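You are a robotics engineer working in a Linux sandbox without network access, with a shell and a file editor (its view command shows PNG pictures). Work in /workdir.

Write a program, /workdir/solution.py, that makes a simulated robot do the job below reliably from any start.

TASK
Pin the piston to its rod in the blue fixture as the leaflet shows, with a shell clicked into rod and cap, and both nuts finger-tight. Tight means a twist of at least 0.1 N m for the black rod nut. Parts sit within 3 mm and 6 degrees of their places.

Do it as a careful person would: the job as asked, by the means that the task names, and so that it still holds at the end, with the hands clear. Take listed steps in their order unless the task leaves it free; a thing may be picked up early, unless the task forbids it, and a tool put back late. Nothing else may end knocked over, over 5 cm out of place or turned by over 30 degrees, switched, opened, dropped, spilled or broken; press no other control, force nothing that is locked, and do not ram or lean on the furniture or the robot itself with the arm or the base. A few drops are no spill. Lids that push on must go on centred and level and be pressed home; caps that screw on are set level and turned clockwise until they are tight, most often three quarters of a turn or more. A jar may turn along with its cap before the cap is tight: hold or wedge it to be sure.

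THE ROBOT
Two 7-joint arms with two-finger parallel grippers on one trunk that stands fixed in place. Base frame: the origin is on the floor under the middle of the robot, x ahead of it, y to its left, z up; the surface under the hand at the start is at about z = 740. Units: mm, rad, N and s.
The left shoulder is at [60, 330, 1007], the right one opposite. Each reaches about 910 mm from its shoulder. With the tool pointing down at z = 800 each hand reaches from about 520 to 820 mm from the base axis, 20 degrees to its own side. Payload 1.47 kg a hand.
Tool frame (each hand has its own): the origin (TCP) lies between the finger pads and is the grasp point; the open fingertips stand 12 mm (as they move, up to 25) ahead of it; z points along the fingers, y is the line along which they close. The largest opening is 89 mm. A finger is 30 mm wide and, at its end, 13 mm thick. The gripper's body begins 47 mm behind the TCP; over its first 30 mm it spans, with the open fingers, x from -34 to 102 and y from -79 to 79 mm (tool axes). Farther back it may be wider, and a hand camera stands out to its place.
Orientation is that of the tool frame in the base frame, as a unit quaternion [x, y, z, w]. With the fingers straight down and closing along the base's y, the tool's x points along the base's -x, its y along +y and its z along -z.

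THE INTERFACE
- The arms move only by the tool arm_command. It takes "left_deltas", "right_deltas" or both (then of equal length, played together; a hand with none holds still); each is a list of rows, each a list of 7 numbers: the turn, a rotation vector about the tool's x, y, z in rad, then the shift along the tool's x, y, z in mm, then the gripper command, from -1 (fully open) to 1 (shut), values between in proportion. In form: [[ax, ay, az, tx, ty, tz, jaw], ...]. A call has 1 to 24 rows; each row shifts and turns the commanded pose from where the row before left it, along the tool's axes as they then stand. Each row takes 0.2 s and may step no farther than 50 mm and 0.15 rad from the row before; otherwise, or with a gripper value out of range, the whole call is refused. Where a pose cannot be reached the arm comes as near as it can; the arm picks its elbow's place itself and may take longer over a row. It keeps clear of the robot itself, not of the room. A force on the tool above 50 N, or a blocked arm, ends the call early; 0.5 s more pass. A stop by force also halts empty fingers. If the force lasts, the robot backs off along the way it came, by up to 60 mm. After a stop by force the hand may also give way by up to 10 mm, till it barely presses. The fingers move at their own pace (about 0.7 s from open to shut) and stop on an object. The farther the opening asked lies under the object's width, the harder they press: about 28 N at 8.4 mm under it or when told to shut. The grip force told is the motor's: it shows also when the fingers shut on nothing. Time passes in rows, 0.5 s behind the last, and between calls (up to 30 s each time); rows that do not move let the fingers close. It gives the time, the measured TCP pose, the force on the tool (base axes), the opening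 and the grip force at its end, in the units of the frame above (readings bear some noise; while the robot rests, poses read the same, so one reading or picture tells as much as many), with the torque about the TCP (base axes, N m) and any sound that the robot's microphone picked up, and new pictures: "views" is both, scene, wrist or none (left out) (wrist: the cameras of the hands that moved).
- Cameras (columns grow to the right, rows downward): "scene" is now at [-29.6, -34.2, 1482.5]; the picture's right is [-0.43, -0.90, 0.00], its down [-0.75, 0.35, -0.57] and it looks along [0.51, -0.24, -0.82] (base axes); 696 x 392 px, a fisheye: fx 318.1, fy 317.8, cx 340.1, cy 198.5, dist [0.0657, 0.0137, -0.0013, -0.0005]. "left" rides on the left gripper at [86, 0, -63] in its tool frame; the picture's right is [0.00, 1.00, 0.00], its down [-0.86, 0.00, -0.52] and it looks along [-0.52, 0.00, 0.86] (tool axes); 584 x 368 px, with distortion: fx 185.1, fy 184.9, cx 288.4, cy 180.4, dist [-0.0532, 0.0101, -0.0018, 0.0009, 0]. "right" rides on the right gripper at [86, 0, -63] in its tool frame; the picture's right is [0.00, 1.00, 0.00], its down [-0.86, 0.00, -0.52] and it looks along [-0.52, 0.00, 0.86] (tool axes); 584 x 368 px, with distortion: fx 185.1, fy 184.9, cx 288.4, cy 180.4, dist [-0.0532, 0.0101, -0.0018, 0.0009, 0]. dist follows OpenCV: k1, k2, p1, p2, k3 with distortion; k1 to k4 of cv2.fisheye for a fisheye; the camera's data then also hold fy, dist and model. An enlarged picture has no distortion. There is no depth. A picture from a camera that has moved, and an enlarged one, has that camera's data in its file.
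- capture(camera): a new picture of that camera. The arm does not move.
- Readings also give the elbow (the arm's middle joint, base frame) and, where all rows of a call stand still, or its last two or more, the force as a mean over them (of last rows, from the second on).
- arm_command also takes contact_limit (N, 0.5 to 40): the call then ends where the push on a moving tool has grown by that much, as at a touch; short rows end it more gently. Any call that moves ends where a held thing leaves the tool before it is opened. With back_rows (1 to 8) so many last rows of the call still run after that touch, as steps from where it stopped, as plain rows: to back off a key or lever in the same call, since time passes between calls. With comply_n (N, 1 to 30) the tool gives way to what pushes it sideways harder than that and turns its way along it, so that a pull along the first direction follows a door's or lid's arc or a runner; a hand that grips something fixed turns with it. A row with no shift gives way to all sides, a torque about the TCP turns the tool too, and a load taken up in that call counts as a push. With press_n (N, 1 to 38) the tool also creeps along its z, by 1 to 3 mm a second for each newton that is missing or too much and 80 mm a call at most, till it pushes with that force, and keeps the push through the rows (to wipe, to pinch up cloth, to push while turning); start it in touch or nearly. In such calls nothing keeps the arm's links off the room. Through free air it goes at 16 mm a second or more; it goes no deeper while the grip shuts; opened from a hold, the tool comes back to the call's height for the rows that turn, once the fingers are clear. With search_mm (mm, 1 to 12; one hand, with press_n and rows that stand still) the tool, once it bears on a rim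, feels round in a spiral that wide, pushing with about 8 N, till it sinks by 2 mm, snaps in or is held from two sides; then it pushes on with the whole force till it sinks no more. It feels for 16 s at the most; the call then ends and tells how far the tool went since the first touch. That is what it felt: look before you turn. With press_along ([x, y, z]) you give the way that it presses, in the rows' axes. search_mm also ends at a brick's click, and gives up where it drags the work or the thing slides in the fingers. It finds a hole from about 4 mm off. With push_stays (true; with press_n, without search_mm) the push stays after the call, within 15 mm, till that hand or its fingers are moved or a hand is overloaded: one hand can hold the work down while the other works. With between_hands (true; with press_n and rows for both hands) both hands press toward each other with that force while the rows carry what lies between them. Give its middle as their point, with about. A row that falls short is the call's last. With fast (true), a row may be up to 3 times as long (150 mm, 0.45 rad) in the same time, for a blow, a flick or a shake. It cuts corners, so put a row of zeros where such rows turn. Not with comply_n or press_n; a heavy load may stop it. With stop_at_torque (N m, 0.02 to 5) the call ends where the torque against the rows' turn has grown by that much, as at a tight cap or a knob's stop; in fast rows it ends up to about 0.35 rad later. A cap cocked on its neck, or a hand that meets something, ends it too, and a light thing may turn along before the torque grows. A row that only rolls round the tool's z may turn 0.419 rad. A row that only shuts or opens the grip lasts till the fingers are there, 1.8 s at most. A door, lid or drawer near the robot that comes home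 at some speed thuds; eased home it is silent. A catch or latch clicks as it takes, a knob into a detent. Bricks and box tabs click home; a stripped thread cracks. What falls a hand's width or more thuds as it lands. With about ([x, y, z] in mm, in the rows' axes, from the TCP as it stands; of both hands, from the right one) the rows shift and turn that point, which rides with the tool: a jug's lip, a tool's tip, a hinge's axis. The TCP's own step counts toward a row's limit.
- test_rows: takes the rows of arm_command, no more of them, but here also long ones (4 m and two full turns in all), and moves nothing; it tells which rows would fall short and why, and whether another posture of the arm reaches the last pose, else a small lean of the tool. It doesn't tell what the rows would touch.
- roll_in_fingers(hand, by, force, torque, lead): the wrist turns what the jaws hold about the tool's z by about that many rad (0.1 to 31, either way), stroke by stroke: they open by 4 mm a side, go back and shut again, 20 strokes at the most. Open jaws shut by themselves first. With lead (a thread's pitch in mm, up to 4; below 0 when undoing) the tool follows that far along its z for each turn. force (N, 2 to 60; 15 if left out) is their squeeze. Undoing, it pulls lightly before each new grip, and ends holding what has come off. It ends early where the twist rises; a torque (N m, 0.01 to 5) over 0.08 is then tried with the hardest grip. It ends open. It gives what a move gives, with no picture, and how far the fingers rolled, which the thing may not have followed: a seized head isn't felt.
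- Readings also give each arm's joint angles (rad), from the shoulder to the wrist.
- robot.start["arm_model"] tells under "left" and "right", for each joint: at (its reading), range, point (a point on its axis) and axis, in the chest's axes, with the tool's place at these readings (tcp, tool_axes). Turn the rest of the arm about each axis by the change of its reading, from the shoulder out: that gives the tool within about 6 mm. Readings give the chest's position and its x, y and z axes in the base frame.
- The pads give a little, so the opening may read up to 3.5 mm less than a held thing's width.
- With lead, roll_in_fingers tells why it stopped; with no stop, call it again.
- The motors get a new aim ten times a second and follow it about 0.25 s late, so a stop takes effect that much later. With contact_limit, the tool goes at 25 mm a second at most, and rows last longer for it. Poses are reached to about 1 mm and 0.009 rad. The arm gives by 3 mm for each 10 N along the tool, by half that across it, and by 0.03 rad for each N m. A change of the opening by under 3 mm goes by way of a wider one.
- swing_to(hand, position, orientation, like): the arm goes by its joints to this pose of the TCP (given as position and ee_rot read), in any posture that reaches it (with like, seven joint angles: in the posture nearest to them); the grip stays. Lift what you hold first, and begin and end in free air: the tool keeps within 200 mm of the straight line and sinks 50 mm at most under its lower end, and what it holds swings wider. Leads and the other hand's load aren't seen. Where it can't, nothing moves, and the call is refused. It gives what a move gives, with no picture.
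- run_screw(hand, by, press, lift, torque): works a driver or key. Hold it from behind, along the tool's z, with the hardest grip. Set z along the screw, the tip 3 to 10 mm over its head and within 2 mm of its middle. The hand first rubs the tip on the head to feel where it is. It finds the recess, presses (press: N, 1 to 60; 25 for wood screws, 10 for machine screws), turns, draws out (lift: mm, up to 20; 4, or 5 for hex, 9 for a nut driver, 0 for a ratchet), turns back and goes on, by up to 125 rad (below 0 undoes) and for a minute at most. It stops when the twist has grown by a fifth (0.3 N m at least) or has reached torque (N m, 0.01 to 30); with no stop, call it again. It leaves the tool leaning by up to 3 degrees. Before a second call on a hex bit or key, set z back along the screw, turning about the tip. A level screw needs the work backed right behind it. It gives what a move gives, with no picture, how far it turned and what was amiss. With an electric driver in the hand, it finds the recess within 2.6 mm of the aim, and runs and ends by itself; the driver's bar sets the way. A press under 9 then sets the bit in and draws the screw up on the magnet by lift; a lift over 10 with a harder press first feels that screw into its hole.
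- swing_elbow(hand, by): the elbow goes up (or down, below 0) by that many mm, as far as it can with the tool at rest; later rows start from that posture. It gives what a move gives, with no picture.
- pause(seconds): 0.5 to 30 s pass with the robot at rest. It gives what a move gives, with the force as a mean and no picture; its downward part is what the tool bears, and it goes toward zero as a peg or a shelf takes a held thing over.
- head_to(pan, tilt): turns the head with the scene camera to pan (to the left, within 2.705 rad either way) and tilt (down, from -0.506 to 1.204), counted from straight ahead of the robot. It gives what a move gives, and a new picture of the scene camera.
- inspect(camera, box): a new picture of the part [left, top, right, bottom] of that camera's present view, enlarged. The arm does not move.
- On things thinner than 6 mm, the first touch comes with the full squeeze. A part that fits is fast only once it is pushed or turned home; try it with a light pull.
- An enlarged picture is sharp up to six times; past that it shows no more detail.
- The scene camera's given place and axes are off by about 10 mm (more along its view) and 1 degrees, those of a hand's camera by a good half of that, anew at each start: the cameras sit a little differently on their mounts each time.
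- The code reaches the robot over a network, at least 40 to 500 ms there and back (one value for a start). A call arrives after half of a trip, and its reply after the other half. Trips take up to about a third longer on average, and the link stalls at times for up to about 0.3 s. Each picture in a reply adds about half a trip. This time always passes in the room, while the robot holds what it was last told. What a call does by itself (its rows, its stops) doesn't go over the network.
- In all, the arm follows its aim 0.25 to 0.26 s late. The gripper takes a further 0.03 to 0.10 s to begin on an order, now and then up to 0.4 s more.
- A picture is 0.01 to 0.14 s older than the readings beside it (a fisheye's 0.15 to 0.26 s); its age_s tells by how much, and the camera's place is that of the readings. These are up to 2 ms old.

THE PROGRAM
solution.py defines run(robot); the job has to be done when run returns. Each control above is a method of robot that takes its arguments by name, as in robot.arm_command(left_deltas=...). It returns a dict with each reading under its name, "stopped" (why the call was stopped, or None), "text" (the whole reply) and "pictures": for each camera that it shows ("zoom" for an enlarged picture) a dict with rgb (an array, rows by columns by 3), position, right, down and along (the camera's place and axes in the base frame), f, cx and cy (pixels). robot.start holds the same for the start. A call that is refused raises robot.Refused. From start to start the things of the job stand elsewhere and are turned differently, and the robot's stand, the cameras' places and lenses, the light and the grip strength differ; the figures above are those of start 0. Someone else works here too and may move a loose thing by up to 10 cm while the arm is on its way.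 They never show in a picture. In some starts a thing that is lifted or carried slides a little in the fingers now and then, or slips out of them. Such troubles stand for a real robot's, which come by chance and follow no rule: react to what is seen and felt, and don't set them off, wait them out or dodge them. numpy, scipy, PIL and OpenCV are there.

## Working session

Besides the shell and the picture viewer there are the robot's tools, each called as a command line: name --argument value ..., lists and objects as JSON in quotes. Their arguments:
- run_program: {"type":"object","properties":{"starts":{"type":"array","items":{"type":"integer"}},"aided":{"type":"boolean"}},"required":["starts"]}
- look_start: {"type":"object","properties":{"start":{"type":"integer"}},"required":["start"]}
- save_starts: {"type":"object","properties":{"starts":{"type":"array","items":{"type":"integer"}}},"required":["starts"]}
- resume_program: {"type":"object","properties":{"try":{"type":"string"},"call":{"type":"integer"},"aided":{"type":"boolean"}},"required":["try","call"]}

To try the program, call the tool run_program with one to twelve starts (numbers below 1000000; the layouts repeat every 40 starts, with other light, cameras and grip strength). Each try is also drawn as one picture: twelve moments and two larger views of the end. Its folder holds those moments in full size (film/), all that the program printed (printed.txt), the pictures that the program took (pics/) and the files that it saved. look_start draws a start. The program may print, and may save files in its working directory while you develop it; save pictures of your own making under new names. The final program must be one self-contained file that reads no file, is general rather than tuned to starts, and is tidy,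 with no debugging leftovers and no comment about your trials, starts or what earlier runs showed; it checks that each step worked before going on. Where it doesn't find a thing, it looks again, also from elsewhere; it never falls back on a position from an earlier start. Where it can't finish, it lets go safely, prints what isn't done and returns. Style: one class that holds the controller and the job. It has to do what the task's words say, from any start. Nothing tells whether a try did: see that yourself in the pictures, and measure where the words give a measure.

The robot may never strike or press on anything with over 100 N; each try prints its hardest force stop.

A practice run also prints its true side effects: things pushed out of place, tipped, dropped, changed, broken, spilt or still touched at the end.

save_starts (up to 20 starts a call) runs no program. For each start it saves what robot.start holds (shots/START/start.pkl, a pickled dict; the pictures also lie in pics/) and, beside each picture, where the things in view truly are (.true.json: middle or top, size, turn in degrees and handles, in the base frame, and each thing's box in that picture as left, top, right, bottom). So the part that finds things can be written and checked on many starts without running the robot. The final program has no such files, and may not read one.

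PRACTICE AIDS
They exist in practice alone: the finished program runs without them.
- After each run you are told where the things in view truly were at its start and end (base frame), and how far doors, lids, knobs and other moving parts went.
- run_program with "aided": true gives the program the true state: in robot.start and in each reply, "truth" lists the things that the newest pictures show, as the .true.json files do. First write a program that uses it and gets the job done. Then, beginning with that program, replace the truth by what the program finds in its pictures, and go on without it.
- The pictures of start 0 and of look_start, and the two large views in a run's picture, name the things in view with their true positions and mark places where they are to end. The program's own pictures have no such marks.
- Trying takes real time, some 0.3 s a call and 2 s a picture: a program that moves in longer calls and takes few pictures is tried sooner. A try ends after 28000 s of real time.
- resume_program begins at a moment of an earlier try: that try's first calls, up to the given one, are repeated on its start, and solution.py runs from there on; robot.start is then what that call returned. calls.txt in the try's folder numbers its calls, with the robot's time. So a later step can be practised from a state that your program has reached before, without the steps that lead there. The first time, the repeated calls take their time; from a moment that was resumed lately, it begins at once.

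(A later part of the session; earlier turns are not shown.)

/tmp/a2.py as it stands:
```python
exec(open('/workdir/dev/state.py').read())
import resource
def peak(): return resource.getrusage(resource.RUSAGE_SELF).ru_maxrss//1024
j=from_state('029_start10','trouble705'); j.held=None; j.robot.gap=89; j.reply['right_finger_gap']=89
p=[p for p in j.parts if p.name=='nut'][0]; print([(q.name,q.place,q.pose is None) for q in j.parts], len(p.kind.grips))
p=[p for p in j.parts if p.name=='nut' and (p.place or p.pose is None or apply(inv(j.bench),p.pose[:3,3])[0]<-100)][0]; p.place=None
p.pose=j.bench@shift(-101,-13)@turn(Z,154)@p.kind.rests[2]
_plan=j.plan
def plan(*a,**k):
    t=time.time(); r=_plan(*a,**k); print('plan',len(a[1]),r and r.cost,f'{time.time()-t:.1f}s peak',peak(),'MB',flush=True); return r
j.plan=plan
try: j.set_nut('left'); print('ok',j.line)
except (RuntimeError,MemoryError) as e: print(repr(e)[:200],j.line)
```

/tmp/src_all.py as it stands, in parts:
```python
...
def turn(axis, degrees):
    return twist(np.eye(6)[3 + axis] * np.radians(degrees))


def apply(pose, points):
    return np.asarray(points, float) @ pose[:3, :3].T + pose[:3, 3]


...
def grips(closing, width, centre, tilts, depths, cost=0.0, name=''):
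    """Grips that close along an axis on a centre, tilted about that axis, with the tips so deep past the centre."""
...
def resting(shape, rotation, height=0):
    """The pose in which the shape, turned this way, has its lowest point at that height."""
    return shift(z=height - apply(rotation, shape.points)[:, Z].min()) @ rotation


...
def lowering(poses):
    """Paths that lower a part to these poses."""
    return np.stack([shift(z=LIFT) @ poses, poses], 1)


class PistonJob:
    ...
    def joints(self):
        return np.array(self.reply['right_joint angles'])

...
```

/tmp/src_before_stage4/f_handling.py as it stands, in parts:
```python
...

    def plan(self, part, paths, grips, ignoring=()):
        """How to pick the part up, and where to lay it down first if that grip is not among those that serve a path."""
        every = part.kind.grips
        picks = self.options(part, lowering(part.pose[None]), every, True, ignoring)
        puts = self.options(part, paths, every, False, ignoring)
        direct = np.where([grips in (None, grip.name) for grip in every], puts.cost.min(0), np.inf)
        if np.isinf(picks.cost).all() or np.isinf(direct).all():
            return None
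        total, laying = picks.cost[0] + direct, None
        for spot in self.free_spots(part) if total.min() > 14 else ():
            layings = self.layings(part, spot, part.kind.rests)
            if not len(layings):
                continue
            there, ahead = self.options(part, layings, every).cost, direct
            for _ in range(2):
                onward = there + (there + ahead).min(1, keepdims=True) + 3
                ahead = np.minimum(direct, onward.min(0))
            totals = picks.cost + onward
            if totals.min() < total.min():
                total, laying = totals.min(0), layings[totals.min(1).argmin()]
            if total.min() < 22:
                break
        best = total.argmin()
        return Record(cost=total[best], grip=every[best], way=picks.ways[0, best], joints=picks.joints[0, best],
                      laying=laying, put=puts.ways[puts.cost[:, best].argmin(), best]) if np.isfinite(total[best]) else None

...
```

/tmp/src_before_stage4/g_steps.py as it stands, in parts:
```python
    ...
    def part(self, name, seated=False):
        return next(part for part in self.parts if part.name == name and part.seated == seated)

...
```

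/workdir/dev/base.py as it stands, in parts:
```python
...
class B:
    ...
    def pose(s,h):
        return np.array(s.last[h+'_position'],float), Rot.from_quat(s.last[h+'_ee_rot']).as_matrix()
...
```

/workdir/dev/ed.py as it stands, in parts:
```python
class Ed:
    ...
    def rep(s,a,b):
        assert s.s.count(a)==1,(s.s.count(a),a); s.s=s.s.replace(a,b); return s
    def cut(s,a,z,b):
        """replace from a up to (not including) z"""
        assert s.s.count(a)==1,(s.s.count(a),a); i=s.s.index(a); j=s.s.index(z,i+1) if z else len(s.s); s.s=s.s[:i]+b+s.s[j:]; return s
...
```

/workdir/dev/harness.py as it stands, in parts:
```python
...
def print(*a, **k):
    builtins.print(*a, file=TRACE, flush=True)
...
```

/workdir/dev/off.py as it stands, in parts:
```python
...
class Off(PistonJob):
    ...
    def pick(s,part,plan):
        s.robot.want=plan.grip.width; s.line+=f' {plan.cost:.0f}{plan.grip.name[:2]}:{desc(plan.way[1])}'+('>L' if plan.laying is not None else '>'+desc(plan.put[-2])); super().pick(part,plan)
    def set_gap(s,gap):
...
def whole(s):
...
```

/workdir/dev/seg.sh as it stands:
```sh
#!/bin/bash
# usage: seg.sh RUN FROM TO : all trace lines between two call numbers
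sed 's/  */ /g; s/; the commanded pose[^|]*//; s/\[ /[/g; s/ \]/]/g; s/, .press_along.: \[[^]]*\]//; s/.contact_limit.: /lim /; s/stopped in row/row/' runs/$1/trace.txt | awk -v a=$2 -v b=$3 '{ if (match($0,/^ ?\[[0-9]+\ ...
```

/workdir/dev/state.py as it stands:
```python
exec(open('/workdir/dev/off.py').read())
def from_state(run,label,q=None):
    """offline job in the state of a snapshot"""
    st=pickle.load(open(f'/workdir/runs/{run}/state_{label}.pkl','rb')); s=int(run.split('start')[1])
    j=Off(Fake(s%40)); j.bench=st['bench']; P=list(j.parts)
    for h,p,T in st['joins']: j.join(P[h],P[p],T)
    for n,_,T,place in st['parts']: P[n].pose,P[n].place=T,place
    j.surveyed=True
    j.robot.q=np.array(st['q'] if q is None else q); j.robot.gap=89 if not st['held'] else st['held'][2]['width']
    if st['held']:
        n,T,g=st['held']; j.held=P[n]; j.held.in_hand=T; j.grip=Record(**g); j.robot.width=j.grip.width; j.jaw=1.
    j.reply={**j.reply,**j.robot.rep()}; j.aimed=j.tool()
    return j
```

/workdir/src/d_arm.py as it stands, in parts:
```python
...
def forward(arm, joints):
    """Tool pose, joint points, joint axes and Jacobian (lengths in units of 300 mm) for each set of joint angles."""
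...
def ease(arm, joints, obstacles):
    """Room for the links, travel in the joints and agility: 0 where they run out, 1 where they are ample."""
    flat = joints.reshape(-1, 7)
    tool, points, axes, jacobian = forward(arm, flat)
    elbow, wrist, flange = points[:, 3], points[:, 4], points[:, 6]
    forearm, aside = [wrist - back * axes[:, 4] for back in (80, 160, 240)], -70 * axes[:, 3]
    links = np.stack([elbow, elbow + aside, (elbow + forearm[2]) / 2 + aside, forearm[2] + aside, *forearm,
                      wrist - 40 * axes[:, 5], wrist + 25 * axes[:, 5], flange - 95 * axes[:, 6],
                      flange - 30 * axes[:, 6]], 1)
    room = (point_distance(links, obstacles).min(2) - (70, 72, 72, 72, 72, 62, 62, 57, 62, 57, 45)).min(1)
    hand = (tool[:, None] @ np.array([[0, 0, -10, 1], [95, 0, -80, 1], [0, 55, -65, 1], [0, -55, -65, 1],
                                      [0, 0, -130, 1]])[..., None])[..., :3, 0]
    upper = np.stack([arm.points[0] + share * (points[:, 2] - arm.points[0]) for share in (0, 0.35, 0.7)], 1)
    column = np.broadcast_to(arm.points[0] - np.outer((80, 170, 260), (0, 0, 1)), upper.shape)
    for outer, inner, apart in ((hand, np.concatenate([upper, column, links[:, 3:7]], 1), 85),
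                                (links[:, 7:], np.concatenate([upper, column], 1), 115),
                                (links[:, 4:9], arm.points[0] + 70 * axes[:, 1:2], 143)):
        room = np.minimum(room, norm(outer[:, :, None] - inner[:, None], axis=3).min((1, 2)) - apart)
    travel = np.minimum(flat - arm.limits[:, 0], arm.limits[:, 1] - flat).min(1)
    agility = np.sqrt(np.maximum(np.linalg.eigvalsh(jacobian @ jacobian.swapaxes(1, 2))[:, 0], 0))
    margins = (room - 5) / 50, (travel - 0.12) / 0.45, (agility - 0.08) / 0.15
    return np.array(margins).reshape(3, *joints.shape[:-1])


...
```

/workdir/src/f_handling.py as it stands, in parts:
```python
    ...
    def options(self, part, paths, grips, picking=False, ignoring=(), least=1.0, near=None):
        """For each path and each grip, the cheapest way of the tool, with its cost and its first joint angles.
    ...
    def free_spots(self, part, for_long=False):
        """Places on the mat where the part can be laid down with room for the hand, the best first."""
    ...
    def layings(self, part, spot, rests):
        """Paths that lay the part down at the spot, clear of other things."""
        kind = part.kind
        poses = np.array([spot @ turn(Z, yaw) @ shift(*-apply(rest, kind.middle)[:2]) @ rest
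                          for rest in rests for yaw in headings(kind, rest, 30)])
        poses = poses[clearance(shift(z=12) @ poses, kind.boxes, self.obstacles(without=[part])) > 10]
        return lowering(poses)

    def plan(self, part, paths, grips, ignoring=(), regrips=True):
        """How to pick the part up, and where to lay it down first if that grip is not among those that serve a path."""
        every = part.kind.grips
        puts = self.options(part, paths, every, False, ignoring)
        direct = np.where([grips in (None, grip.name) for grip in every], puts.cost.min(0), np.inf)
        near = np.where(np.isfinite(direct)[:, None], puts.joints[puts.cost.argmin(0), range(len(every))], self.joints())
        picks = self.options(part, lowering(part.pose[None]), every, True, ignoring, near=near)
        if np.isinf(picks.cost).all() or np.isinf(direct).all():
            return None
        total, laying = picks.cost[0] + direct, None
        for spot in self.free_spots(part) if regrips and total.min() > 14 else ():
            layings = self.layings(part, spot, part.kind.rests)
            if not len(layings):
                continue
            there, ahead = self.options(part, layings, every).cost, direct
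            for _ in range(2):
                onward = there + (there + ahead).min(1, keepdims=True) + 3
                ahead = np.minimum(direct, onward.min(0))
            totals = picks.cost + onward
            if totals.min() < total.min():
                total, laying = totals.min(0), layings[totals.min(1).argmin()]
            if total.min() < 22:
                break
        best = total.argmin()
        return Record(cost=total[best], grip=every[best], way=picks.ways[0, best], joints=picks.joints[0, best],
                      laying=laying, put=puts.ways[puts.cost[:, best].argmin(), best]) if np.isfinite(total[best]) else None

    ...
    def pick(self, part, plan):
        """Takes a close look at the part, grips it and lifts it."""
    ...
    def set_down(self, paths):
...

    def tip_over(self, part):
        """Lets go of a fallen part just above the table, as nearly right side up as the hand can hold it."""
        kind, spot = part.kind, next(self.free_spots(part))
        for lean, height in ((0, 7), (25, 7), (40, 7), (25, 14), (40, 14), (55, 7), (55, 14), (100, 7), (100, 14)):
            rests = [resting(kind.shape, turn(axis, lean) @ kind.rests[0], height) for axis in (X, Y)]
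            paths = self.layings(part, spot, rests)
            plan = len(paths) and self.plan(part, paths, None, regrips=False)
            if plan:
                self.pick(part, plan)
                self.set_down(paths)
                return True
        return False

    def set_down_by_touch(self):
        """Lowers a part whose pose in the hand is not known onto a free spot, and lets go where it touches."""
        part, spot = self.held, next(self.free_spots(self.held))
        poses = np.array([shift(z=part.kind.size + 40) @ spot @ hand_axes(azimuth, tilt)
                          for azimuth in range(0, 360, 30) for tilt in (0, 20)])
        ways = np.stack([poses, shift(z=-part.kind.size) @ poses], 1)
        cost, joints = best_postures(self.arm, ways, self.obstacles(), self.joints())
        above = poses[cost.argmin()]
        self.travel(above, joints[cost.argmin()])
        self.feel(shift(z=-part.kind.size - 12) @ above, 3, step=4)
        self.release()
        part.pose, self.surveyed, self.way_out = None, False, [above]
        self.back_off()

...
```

```bash
cd /workdir && cat > /tmp/e1.py <<'EOF'
exec(open('/workdir/dev/ed.py').read())
with Ed('d_arm.py') as e:
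    e.rep('''    flat = joints.reshape(-1, 7)
    tool, points, axes, jacobian = forward(arm, flat)
''','''    flat = joints.reshape(-1, 7)
    if len(flat) > 600:
        batches = [ease(arm, flat[first:first + 600], obstacles) for first in range(0, len(flat), 600)]
        return np.concatenate(batches, 1).reshape(3, *joints.shape[:-1])
    tool, points, axes, jacobian = forward(arm, flat)
''')
with Ed('f_handling.py') as e:
    e.rep("def plan(self, part, paths, grips, ignoring=(), regrips=True):","def plan(self, part, paths, grips, ignoring=()):")
    e.rep("if regrips and total.min() > 14 else ():","if total.min() > 14 else ():")
    e.cut("    def tip_over(self, part):","    def set_down_by_touch(",'''    def tip_over(self, part):
        """Lets go of a fallen part just above the table, as nearly right side up as the hand can hold it."""
        kind, spot = part.kind, next(self.free_spots(part))
        picks = self.options(part, lowering(part.pose[None]), kind.grips, picking=True)
        usable = np.flatnonzero(np.isfinite(picks.cost[0]))
        for lean, height in ((0, 7), (25, 7), (40, 7), (25, 14), (40, 14), (55, 7), (55, 14), (100, 7), (100, 14)):
            rests = [resting(kind.shape, turn(axis, lean) @ kind.rests[0], height) for axis in (X, Y)]
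            paths = self.layings(part, spot, rests)
            if len(usable) and len(paths):
                cost = picks.cost[0, usable] + self.options(part, paths, [kind.grips[i] for i in usable]).cost.min(0)
                best = usable[cost.argmin()]
                if np.isfinite(cost.min()):
                    self.pick(part, Record(grip=kind.grips[best], way=picks.ways[0, best], joints=picks.joints[0, best]))
                    self.set_down(paths)
                    return True
        return False

''')
EOF
python3 /tmp/e1.py; sed -i 's/^j.plan=plan/j.plan=plan\n_tip=j.tip_over\ndef tip(p):\n    t=time.time(); r=_tip(p); print("tip",r,deg6(inv(j.bench)@p.pose),np.degrees(np.arccos(p.pose[2,2])),f"{time.time()-t:.1f}s",peak(),j.line); raise RuntimeError\nj.tip_over=tip/' /tmp/a2.py; (ulimit -v 3000000; OMP_NUM_THREADS=1 timeout 500 python3 /tmp/a2.py); sed -i 's/rests\[2\]/rests[1]/' /tmp/a2.py;  (ulimit -v 3000000; OMP_NUM_THREADS=1 timeout 500 python3 /tmp/a2.py)
```

```text
[('piston', 'at the stop', False), ('rod', 'on the arms', False), ('pin', 'in the bore', False), ('nut', None, False), ('nut', None, False)] 118
plan 1 None 14.2s peak 122 MB
[('piston', 'at the stop', False), ('rod', 'on the arms', False), ('pin', 'in the bore', False), ('nut', None, False), ('nut', None, False)] 118
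plan 1 None 14.9s peak 122 MBTraceback (most recent call last):
  File "/tmp/a2.py", line 16, in <module>
    try: j.set_nut('left'); print('ok',j.line)
         ~~~~~~~~~^^^^^^^^
  File "/tmp/src_all.py", line 1933, in set_nut
    self.fetch(nut, stud, [self.nut_seat(stud) @ shift(z=height) for height in (LIFT, THREAD)], 'flats')
    ~~~~~~~~~~^^^^^^^^^^^^^^^^^^^^^^^^^^^^^^^^^^^^^^^^^^^^^^^^^^^^^^^^^^^^^^^^^^^^^^^^^^^^^^^^^^^^^^^^^^
  File "/tmp/src_all.py", line 1738, in fetch
    self.bring(part, paths, grips)
    ~~~~~~~~~~^^^^^^^^^^^^^^^^^^^^
  File "/tmp/src_all.py", line 1650, in bring
    elif part.pose[Z, :3] @ part.kind.rests[0][Z, :3] > 0.9 or not self.tip_over(part):
                                                                   ~~~~~~~~~~~~~^^^^^^
  File "/tmp/a2.py", line 14, in tip
    t=time.time(); r=_tip(p); print("tip",r,deg6(inv(j.bench)@p.pose),np.degrees(np.arccos(p.pose[2,2])),f"{time.time()-t:.1f}s",peak(),j.line); raise RuntimeError
                     ~~~~^^^
  File "/tmp/src_all.py", line 1677, in tip_over
    self.pick(part, Record(grip=kind.grips[best], way=picks.ways[0, best], joints=picks.joints[0, best]))
    ~~~~~~~~~^^^^^^^^^^^^^^^^^^^^^^^^^^^^^^^^^^^^^^^^^^^^^^^^^^^^^^^^^^^^^^^^^^^^^^^^^^^^^^^^^^^^^^^^^^^^
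  File "<string>", line 14, in pick
AttributeError: 'types.SimpleNamespace' object has no attribute 'cost'
Traceback (most recent call last):
  File "/tmp/a2.py", line 16, in <module>
    try: j.set_nut('left'); print('ok',j.line)
         ~~~~~~~~~^^^^^^^^
  File "/tmp/src_all.py", line 1933, in set_nut
    self.fetch(nut, stud, [self.nut_seat(stud) @ shift(z=height) for height in (LIFT, THREAD)], 'flats')
    ~~~~~~~~~~^^^^^^^^^^^^^^^^^^^^^^^^^^^^^^^^^^^^^^^^^^^^^^^^^^^^^^^^^^^^^^^^^^^^^^^^^^^^^^^^^^^^^^^^^^
  File "/tmp/src_all.py", line 1738, in fetch
    self.bring(part, paths, grips)
    ~~~~~~~~~~^^^^^^^^^^^^^^^^^^^^
  File "/tmp/src_all.py", line 1650, in bring
    elif part.pose[Z, :3] @ part.kind.rests[0][Z, :3] > 0.9 or not self.tip_over(part):
                                                                   ~~~~~~~~~~~~~^^^^^^
  File "/tmp/a2.py", line 14, in tip
    t=time.time(); r=_tip(p); print("tip",r,deg6(inv(j.bench)@p.pose),np.degrees(np.arccos(p.pose[2,2])),f"{time.time()-t:.1f}s",peak(),j.line); raise RuntimeError
                     ~~~~^^^
  File "/tmp/src_all.py", line 1677, in tip_over
    self.pick(part, Record(grip=kind.grips[best], way=picks.ways[0, best], joints=picks.joints[0, best]))
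    ~~~~~~~~~^^^^^^^^^^^^^^^^^^^^^^^^^^^^^^^^^^^^^^^^^^^^^^^^^^^^^^^^^^^^^^^^^^^^^^^^^^^^^^^^^^^^^^^^^^^^
  File "<string>", line 14, in pick
AttributeError: 'types.SimpleNamespace' object has no attribute 'cost'
```

```bash
cd /workdir && W=170 bash dev/seg.sh 029_start14 195 232 | grep -v "glide err" | sed 's/F\[[^]]*\] M\[[^]]*\]//' | cut -c1-150; echo; grep -n ">> \|Trouble\|DROP\|heard" runs/029_start39/trace.txt | sed 's/  */ /g' | grep -A7 -B7 -m1 "no grip was found" | cut -c1-200
```

```text
 [195] t304 arm_c n1 at [-2.45 0.02 42.42]  gap 87.0 
 [196] t305 arm_c n5 at [-52.85 0.22 83.62]  gap 87.0 
 [197] t307 swing n0 at [-55.14 3.83 105.22]  gap 87.0 dq 0.06 q [0.28 0.36 -0.72 2.63 -0.71 -0.77 0.45] 
 [198] t308 swing n0 at [-64.94 1.35 126.12]  gap 87.0 dq 0.01 q [0.54 0.29 -1.03 2.63 -0.92 -0.67 0.64] 
>> see piston share 0.85 n847 change [-0.29 -0.01 0.06 -0.09 0. -0.1] at [0.51 -0.01 3.66 -0.09 0. -0.1] [([-0.5, -0.3, 29.7], 90.0, 0)]
== snapshot seat_rod1 call 199
 [200] t312 arm_c n2 at [-64.01 -29.85 165.72]  gap 87.0 
 [201] t313 swing n0 at [-33.86 -55.32 195.72]  gap 87.0 dq 0.06 q [0.49 0.05 -1.01 2.45 -1.14 -0.28 0.76] 
 [202] t314 swing n0 at [-22.1 -72.64 229.22]  gap 87.0 dq 0.11 q [0.56 -0.08 -0.97 2.41 -0.93 0.02 0.59] 
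 [203] t315 swing n0 at [-27.1 -72.93 260.52]  gap 87.0 dq 0.03 q [0.49 -0.18 -0.81 2.35 -0.76 0.3 0.46] 
 [204] t317 swing n0 at [-47.56 -55.49 289.02]  gap 87.0 dq 0.02 q [0.49 -0.29 -0.71 2.29 -0.6 0.59 0.33] 
 [205] t318 swing n0 at [-81.29 -19.72 316.82]  gap 87.0 dq 0.01 q [0.46 -0.39 -0.59 2.23 -0.42 0.87 0.2] 
 [206] t319 swing n0 at [-130.38 31.38 348.12]  gap 87.0 dq 0.01 q [0.49 -0.51 -0.52 2.19 -0.27 1.15 0.08] 
 [207] t320 arm_c n1 at [-130.18 31.08 348.02]  gap 87.0 
>> survey rod[-49. 156. 10.] cap[-164. 8. 14.] pin[-140. -100. 28.] shell[-231. -139. 11.] shell[-211. 169. 11.] nut[-190. 251. 5.] nut[-76. 57. 5.]
>> plan rod cost 8.0 ends t15a-157U -> t75a0D 0.5s
 [213] t325 arm_c n1 at [-130.19 31.09 348.04]  gap 87.0 
 [214] t327 swing n0 at [-94.74 57.32 302.04]  gap 87.0 dq 0.06 q [0.5 -0.23 -0.54 2.05 -0.09 1.19 0.57] 
 [215] t328 swing n0 at [-62.38 83.75 254.34]  gap 87.0 dq 0.16 q [0.47 0.04 -0.52 1.92 0.06 1.23 1.08] 
 [216] t330 swing n0 at [-33.73 112.39 202.84]  gap 87.0 dq 0.05 q [0.65 0.3 -0.7 1.78 0.22 1.26 1.58] 
 [217] t332 swing n0 at [-10.66 144.35 146.14]  gap 87.0 dq 0.03 q [0.74 0.57 -0.8 1.65 0.38 1.3 2.09] 
 [218] t333 swing n0 at [6.21 178.61 82.73]  gap 87.0 dq 0.03 q [0.81 0.85 -0.88 1.52 0.55 1.33 2.58] 
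>> see rod share 0.93 n504 change [-0.19 -0.45 0.09 0.01 0.01 0.07] at [-5.24 173.9 9.74 -114.81 -23.04 -114.79] [([-49.2, 154.8, 10.7], -67.0, 90)]
 [220] t335 arm_c n2 at [-1.4 176.23 61.03]  gap 87.0 
 [221] t336 arm_c n2 at [-2. 175.43 56.33]  gap 87.0 
 [222] t337 arm_c n1 at [-3.6 174.94 54.43]  gap 87.0 
 [223] t339 arm_c n7 {lim 5} at [-9.31 171.95 23.03]  gap 87.0 
 [224] t340 arm_c n2 {lim 5} at [-11.11 170.95 20.53]  gap 87.0 
 [225] t342 arm_c n1 at [-10.91 171.45 20.73]  gap 79.9 
 [226] t343 arm_c n3 at [-10.31 171.25 59.63]  gap 79.9 
>> hand rod share 0.94 n462 change [0.07 -0.42 -0.25 -0.1 -0.26 0.43] at [-4.35 173.25 48.95 -114.47 -22.67 -115.45] [([-48.2, 154.8, 49.7], -68.0, 90
 [228] t347 arm_c n2 at [-10.45 153.35 83.84]  gap 79.9 
 [229] t348 swing n0 at [18.05 199.99 135.13]  gap 79.9 dq 0.03 q [0.85 0.5 -0.84 1.86 0.77 0.97 2.31] 
 [230] t350 swing n0 at [23.26 204.48 189.83]  gap 0.0 dq 0.06 q [0.86 0.23 -0.8 2.1 1.07 0.66 2.04] 
Trouble: the rod has slipped.
== snapshot trouble230 call 230
 [231] t352 arm_c n1 at [23.26 204.68 189.73]  gap 0.0 row 1 : the held thing left the tool
 [232] t353 swing n0 at [-3.35 199.03 222.93]  gap 0.0 dq 0.06 q [0.84 0.08 -0.8 2.12 0.82 0.76 1.64] 

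741:>> plan cap None 3.2s
742:>> plan cap None 4.8s
743:>> plan cap None 3.4s
744:>> plan cap None 4.3s
745:>> plan cap None 2.3s
746:>> plan cap None 2.1s
747:>> plan cap None 0.4s
748:Trouble: no grip was found for the cap.
757:>> survey cap[-73. -26. 10.](TURNED) nut[-201. -38. 5.] nut[ -19. -142. 5.]
758:>> plan cap None 0.5s
759:>> plan cap None 2.6s
760:>> plan cap None 3.5s
761:>> plan cap None 4.4s
762:>> plan cap None 3.8s
763:>> plan cap None 5.6s
```

```bash
cd /workdir && grep -n ">> \|Trouble\|DROP\|heard\|snapshot" runs/029_start39/trace.txt | sed 's/  */ /g' | awk -F: '$1>660 && $1<742' | cut -c1-190; sed -i "s/s.line+=f' {plan.cost:.0f}/s.line+=f' {getattr(plan,\"cost\",0):.0f}/; s/('>L' if plan.laying is not None else/('>L' if getattr(plan,'laying',1) is not None else/" dev/off.py;  (ulimit -v 3000000; OMP_NUM_THREADS=1 timeout 500 python3 /tmp/a2.py); sed -i 's/rests\[1\]/rests[2]/' /tmp/a2.py;  (ulimit -v 3000000; OMP_NUM_THREADS=1 timeout 500 python3 /tmp/a2.py)
```

```text
661:>> survey cap[-258. -0. 14.] nut[-201. -38. 5.] nut[ -19. -142. 5.]
662:>> plan cap cost 16.0 t60a-155U -> LAY[-147.94 67.15 10. -46.59 80.98 46.59] 4.1s
671:>> see cap share 0.95 n590 change [ 0.69 1.12 0.06 -0.01 0.01 -0.21] at [-257.76 0.99 28.22 -0. 0.01 24.65] [([-259.0, 1.9, 14.9], 115.0, 0)]
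681:>> hand cap share 0.92 n617 change [ 0.76 0.27 0.12 0.03 0.07 -0.05] at [-258.33 1.54 68.43 -0. 0.07 25.03] [([-259.0, 1.9, 54.9], 115.0, 0)]
691:>> hand cap share 0.97 n616 change [ 0.01 -0.38 -0.36 0.07 0.01 0.06] at [-147.88 67.15 49.69 -46.46 81.06 46.55] [([-156.8, 55.6, 50.9], -30.0, 90)]
694:>> felt True cap [-148.65 66.87 10.27 -46.52 81.07 46.58]
707:>> survey cap[-156. 55. 10.](TURNED) nut[-201. -38. 5.] nut[ -19. -142. 5.]
708:>> plan cap cost 6.3 t30a60D -> t60a0U 0.7s
712:>> see cap share 0.89 n466 change [-0.86 -0.44 -0.2 0.03 0.02 0.27] at [-149.75 66.67 9.8 -46.42 81.04 46.48] [([-156.8, 55.6, 10.9], -31.0, 90)]
722:>> hand cap share 0.86 n435 change [-0.64 0.11 0.94 -0.22 -0.03 -0.24] at [-149.66 68.1 48.27 -46.62 81.09 46.89] [([-157.8, 56.6, 49.9], -30.0, 90)]
726:Trouble: the cap has slipped.
727:== snapshot trouble590 call 590
736:>> survey cap[-73. -26. 10.](TURNED) nut[-201. -38. 5.] nut[ -19. -142. 5.]
737:>> plan cap None 0.5s
738:>> plan cap None 2.4s
739:>> plan cap None 3.5s
740:>> plan cap None 4.6s
741:>> plan cap None 3.2s
[('piston', 'at the stop', False), ('rod', 'on the arms', False), ('pin', 'in the bore', False), ('nut', None, False), ('nut', None, False)] 118
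plan 1 None 17.1s peak 122 MB
tip True [-212.4    -0.5    23.14   99.84   57.65  -83.77] 100.0 2.3s 122  0:t45a4U>L
RuntimeError()  0:t45a4U>L
[('piston', 'at the stop', False), ('rod', 'on the arms', False), ('pin', 'in the bore', False), ('nut', None, False), ('nut', None, False)] 118
plan 1 None 18.9s peak 120 MB
tip True [-213.3    -2.06   19.4    39.07  -10.47  -28.76] 39.99999999999999 3.9s 120  0:t0a64U>L D1
RuntimeError()  0:t0a64U>L D1
```

View /workdir/runs/029_start14/film.png

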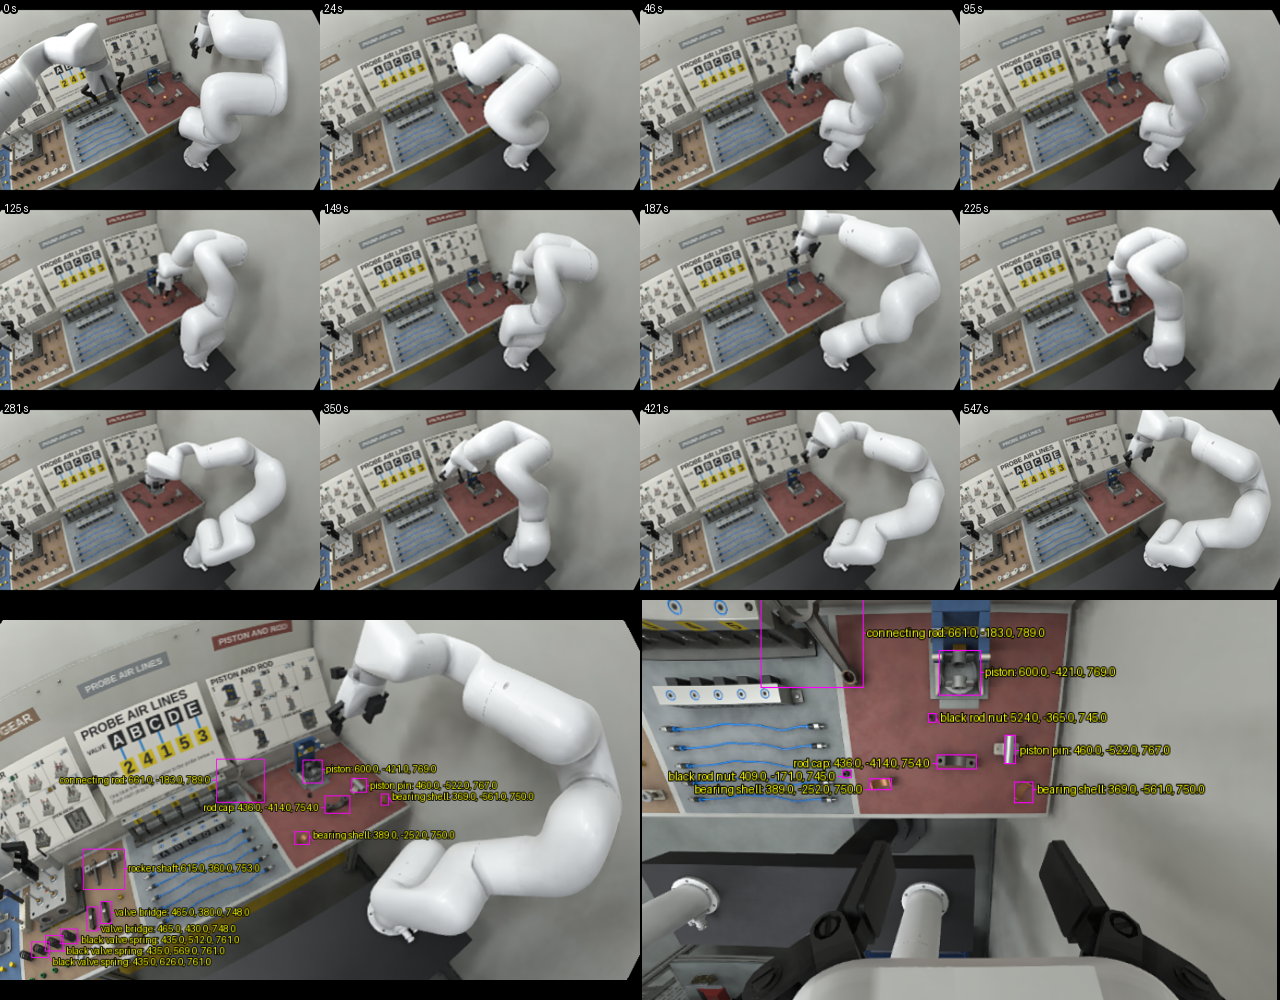

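```bash
cd /workdir && f(){ echo "== $1"; W=250 bash dev/seg.sh 029_start$1 $2 $3 | grep -v "glide err\|snapshot" | sed 's/ M\[[^]]*\]//; s/ (\[.*//; s/\[(\[.*//' | cut -c1-175; }; f 11 351 359; f 18 294 298; f 16 94 97; f 18 503 506; grep -B3 "cap is not where it should" runs/029_start18/trace.txt | grep ">>" | sed 's/  */ /g' | cut -c1-200;  grep -B6 "piston does not show" runs/029_start14/trace.txt | grep ">>" | sed 's/  */ /g' | cut -c1-200; f 22 306 313
```

```text
== 11
 [351] t450 swing n0 at [-236.16 160.87 89.43] F[0.2 0.4 -0.3] gap 27.7 dq 0.08 q [0.25 -0.08 0.08 2.57 0. 0.65 1.83] 
>> see shell share 1.00 n273 change [-0.03 -0.67 -0.15 -0.06 0. 0.84] at [-235.61 160.16 21.47 -0.05 0.01 4.75] 
 [353] t451 arm_c n2 at [-235.86 159.86 68.53] F[-0.2 -0.4 1.1] gap 27.7 
 [354] t452 arm_c n2 at [-235.66 160.76 63.03] F[-0.8 0.3 -0.3] gap 27.7 
 [355] t453 arm_c n1 at [-235.56 160.66 61.13] F[0.3 -1.3 -1.4] gap 27.7 
 [356] t455 arm_c n7 {lim 5} at [-235.46 160.27 28.93] F[0.2 -0.1 -0.5] gap 27.7 
 [357] t456 arm_c n3 {lim 5} at [-235.46 160.47 25.73] F[-0.3 -0.3 0.2] gap 27.7 
 [358] t457 arm_c n1 at [-235.56 160.67 25.33] F[0.4 0.5 0.3] gap 0.1 
 [359] t458 arm_c n1 at [-235.56 160.67 25.43] F[-0.3 0.3 -0.1] gap 28.4 
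Trouble: the fingers missed the shell.
== 18
 [294] t383 arm_c n1 at [-252.68 172.91 61.16] F[-0.1 0.1 -0.3] gap 27.4 
 [295] t385 arm_c n7 {lim 5} at [-252.98 174.82 29.16] F[1. 0.3 -0.3] gap 27.4 
 [296] t387 arm_c n3 {lim 5} at [-251.58 174.21 26.26] F[0.4 0.5 0.8] gap 27.4 
 [297] t388 arm_c n1 at [-251.68 174.31 26.26] F[-0.5 0. -0.3] gap 0.0 
 [298] t389 arm_c n1 at [-251.68 174.31 26.26] F[0.5 0.6 -0.6] gap 27.9 
Trouble: the fingers missed the shell.
== 16
 [94] t143 swing n0 at [-118.7 -98.18 184.31] F[-0.1 0.1 -1.6] gap 88.6 dq 0.07 q [-0.55 -0.6 0.42 2.83 -2.15 0.06 -0.01] 
 [95] t144 swing n0 at [-183.4 -103.31 128.91] F[0. -0.2 -0.2] gap 88.6 dq 0.19 q [-0.62 -0.61 0.42 2.91 -2.35 -0.1 -0.13] 
 REFUSED swing_to it found no way there; nothing moved {'position': [286.149, -392.243, 829.022], 'like': [-0.673, -0.601, 0.484, 2.949, -2.8, -0.253, 0.062], 'orientation': [
 [96] t146 arm_c n5 at [-227.89 -114.44 107.51] F[-0.2 0.2 -0.3] gap 88.6 right hand out of reach, approached as far as the arm can: row 3 (row 3: the arm would meet the robot
 [97] t146 arm_c n2 at [-227.69 -114.44 107.41] F[-0.7 0.5 -0.5] gap 88.6 right hand out of reach, approached as far as the arm can: row 1 (row 1: the arm would meet the robot
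Trouble: a move ended 40 mm short (None).
== 18
 [503] t652 swing n0 at [-70.97 -114.83 201.] F[-0.8 0.5 -2.5] gap 79.8 dq 0.02 q [1.68 0.38 -1.71 2.51 0.12 0.05 -1.71] 
 [504] t653 swing n0 at [-32.27 -116.73 280.1] F[0.1 1.5 -2.1] gap 79.8 dq 0.04 q [1.58 0.68 -1.65 2.5 0.1 -0.26 -1.67] 
 [505] t654 swing n0 at [-8.59 -80.19 320.3] F[1. -0.6 -2.3] gap 79.8 dq 0.02 q [1.48 0.99 -1.57 2.48 0.13 -0.56 -1.67] 
 [506] t659 swing n0 at [1.83 -31.41 304.1] F[-0.5 -0.4 -2.5] gap 79.8 dq 2.74 q [0.43 0.01 -0.26 2.36 -2.61 0.9 -0.08] 
Trouble: a swing went astray (None).
>> see cap share 0.41 n535 change [-0.42 0.93 0.59 0.05 0.01 -0.12] at [-229.58 -34.36 28.75 0.03 -0.06 150.17] [([-229.7, -34.3, 15.1], 60.0, 0)]
>> see cap share 0.44 n537 change [-0.52 1.02 0.56 0.04 0.01 -0.16] at [-229.61 -34.45 28.72 0.03 -0.06 150.19] [([-229.7, -34.3, 15.1], 60.0, 0)]
>> hand piston share 0.24 n576 change [ 1.54 -5.03 1.92 0.12 -8.81 -0.67] at [ -6.83 -190.08 38.58 -8.14 -3.51 -9.25] [([-5.9, -186.3, 25.7], 80.0, 0)]
>> wide piston share 0.43 n728 change [ 10.99 -26.09 43.31 -0.46 -8.16 -1.75] at [ -25.86 -198.45 -3.95 -7.43 -3.49 -8.06] [([-25.9, -193.3, 25.7], 94.0, 0)]
>> hand piston share 0.50 n660 change [-8.01 2.36 -3.49 -0.15 9.39 0.55] at [ -25.92 -192.31 -0.78 0.86 0.37 -8.35] [([-25.9, -193.3, 25.7], 94.0, 0)]
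== 22
 [306] t495 arm_c n12 {lim 4} at [-10.65 -0.17 175.46] F[0.8 -1.2 -4.1] gap 79.9 row 5 : TOUCH
>> felt True rod [0.09 -0.26 181.57 -0.03 0.77 0.05]
 [307] t496 arm_c n1 at [-10.45 1.03 178.46] F[-0.4 -0.9 -5.2] gap 79.9 
 [308] t498 arm_c n12 {lim 4} at [-10.45 1.23 174.46] F[-0.2 1.6 -3.5] gap 79.9 row 6 : TOUCH
>> felt True rod [0.04 1.15 180.99 0.24 -1.52 0.26]
 [309] t500 arm_c n1 at [-11.35 -0.07 177.16] F[0.1 0.9 -3.9] gap 79.9 
 [310] t501 arm_c n1 at [-11.15 0.23 178.36] F[0. 1. -3.7] gap 79.9 
 [311] t503 arm_c n12 {lim 4} at [-11.36 -0.47 174.86] F[1.6 -1.9 -2.6] gap 79.9 row 6 : TOUCH
>> felt True rod [-0.61 -0.55 180.97 -0.56 0.77 -0.2]
 [312] t504 arm_c n22 {lim 6} at [-11.06 -0.37 175.06] F[-0.3 -0.8 -3.2] gap 79.9 row 4 : TOUCH
>> felt True rod [-0.28 -0.47 181.12 -0.4 1.03 -0.22]
>> hand rod share 0.95 n430 change [0.08 0.33 -0.56 0. 0.22 -0.01] at [-0.82 -0.14 181.15 -0.4 1.25 -0.22] 
Trouble: the rod does not go down between the bosses.
```

```bash
cd /workdir && cat dev/fake.py dev/o_all.py; sed -n 41,60p dev/off.py
```

```text
exec(open('/workdir/dev/lib.py').read())
class Fake:
    class Refused(Exception): pass
    def __init__(s,n):
        s.start=start0(n); s.arm=make_arm(s.start); s.q=np.array(s.start['right_joint angles']); s.r=dict(s.start); s.t=0; s.gap=89.; s.width=None; s.n=0; s.trace=[]
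    def rep(s,**k):
        T=forward(s.arm,s.q[None])[0][0]; s.n+=1; s.t+=.8
        s.r.update({'right_position':T[:3,3].tolist(),'right_ee_rot':Rotation.from_matrix(T[:3,:3]).as_quat().tolist(),'right_joint angles':s.q.tolist(),'right_finger_gap':s.gap,'time':s.t,'stopped':None,'text':''}); return dict(s.r,**k)
    def arm_command(s,right_deltas=None,left_deltas=None,**k):
        if left_deltas: s.r['left_position']=[380,380,1100]; return s.rep()
        T=forward(s.arm,s.q[None])[0][0]
        for r in right_deltas:
            assert norm(r[:3])<=.15 and norm(r[3:6])<=50
            T=T@twist(np.r_[r[3:6],r[:3]]); q,m=pursue(s.arm,s.q[None],T[None],4); s.q=np.clip(q[0],s.arm.limits[:,0],s.arm.limits[:,1]); s.t+=.2
            s.gap=max(44.5*(1-r[6]),s.width or 0); s.trace.append(s.q)
        return s.rep()
    def swing_to(s,hand,position,orientation,like):
        T=frame(position,Rotation.from_quat(orientation).as_matrix()); q,m=pursue(s.arm,np.array([like]),T[None],10); assert m[0]<1
        s.t+=1+abs(q[0]-s.q).max(); s.trace+=list(np.linspace(s.q,q[0],10)); s.q=q[0]; return s.rep()
    def roll_in_fingers(s,**k): return s.rep(text='stopped rose to the torque', **{'fingers rolled': 45})
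exec(open('/workdir/dev/off.py').read())
for s in map(int,sys.argv[1:]): whole(s)
            except Exception as e:
                j.line+=' TROUBLE '+repr(e)+traceback.format_exc()[-400:]*(not isinstance(e,RuntimeError)); j.distrust_grip()
        else:
            j.line+=' FAIL'; break
    print(s,j.line,f'{time.time()-t0:.0f}s n{j.robot.n}',flush=True); return j
```

```bash
cd /workdir && cat > dev/o_risk.py <<'EOF'
exec(open('/workdir/dev/off.py').read())
ROWS=[]
_travel=Off.travel
def travel(s,target,joints):
    n=len(s.robot.trace); t=s.robot.t; a=s.tool(); c=time.process_time(); s.kind=''
    _travel(s,target,joints)
    if s.held and len(s.robot.trace)>n:
        P=apply(inv(s.bench),(forward(s.arm,np.array(s.robot.trace[n:]))[0]@s.held.in_hand@np.r_[s.held.kind.middle,1])[:,:3])
        E=apply(inv(s.bench),[apply(T@s.held.in_hand,s.held.kind.middle) for T in (a,target)])
        ROWS.append((s.held.name,s.robot.t-t,P[:,2].max()-E[:,2].max(),P[:,0].max()-max(E[:,0].max(),-50),min(E[:,1].min(),-100)-P[:,1].min(),P[:,1].max()-max(E[:,1].max(),130),time.process_time()-c))
Off.travel=travel
for s in map(int,sys.argv[1:]): whole(s)
for name in 'piston rod pin shell cap nut'.split():
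    A=np.maximum(np.array([r[1:] for r in ROWS if r[0]==name]),0)
    print(name,len(A),'time/up/ledge/wall/left/cpu mean',A.mean(0).round(),'max',A.max(0).round())
EOF
(OMP_NUM_THREADS=1 python3 dev/o_risk.py 3 14 17 18 > /tmp/r1.txt &  OMP_NUM_THREADS=1 python3 dev/o_risk.py 6 10 22 34 > /tmp/r2.txt; wait); tail -qn6 /tmp/r1.txt /tmp/r2.txt; grep -ho " [Dd][0-9]" /tmp/r[12].txt | sort | uniq -c; grep -o "TROUBLE[^|]*\|[0-9]*s n[0-9]*" /tmp/r[12].txt | tr '\n' ' '
```

```text
piston 5 time/up/ledge/wall/left/cpu mean [13. 52.  0.  0.  0.  1.] max [19. 70.  0.  0.  0.  3.]
rod 4 time/up/ledge/wall/left/cpu mean [ 29. 115.  32.   5.  17.   2.] max [ 40. 192.  48.  20.  53.   2.]
pin 4 time/up/ledge/wall/left/cpu mean [ 30. 218.  43.  44.  23.   2.] max [ 35. 493. 109.  80.  91.   3.]
shell 9 time/up/ledge/wall/left/cpu mean [ 6. 17.  0.  0.  0.  1.] max [  9. 132.   0.   0.   0.   1.]
cap 11 time/up/ledge/wall/left/cpu mean [12. 46.  3.  0.  5.  2.] max [ 21. 147.  23.   0.  32.  10.]
nut 8 time/up/ledge/wall/left/cpu mean [8. 9. 2. 0. 0. 1.] max [14. 40. 12.  0.  0.  1.]
piston 4 time/up/ledge/wall/left/cpu mean [13. 56.  0.  0.  3.  1.] max [ 25. 139.   0.   0.  13.   2.]
rod 6 time/up/ledge/wall/left/cpu mean [16. 68. 10.  0.  8.  2.] max [ 26. 175.  58.   0.  18.   3.]
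pin 4 time/up/ledge/wall/left/cpu mean [ 27. 126.   9.  18.   0.   2.] max [ 32. 230.  22.  49.   0.   3.]
shell 8 time/up/ledge/wall/left/cpu mean [ 9. 14. 14.  0.  9.  1.] max [ 23.  59. 110.   0.  51.   3.]
cap 11 time/up/ledge/wall/left/cpu mean [14. 51.  3.  4.  0.  1.] max [ 19. 117.  27.  30.   0.   3.]
nut 12 time/up/ledge/wall/left/cpu mean [ 6. 12.  0.  0.  0.  0.] max [14. 64.  0.  0.  0.  1.]
     11  D0
     17  D1
     12  D2
      5  d1
      1  d2
/tmp/r1.txt:58s n342 /tmp/r1.txt:65s n399 /tmp/r1.txt:51s n377 /tmp/r1.txt:51s n408 /tmp/r2.txt:63s n415 /tmp/r2.txt:59s n444 /tmp/r2.txt:62s n458 /tmp/r2.txt:55s n368 
```

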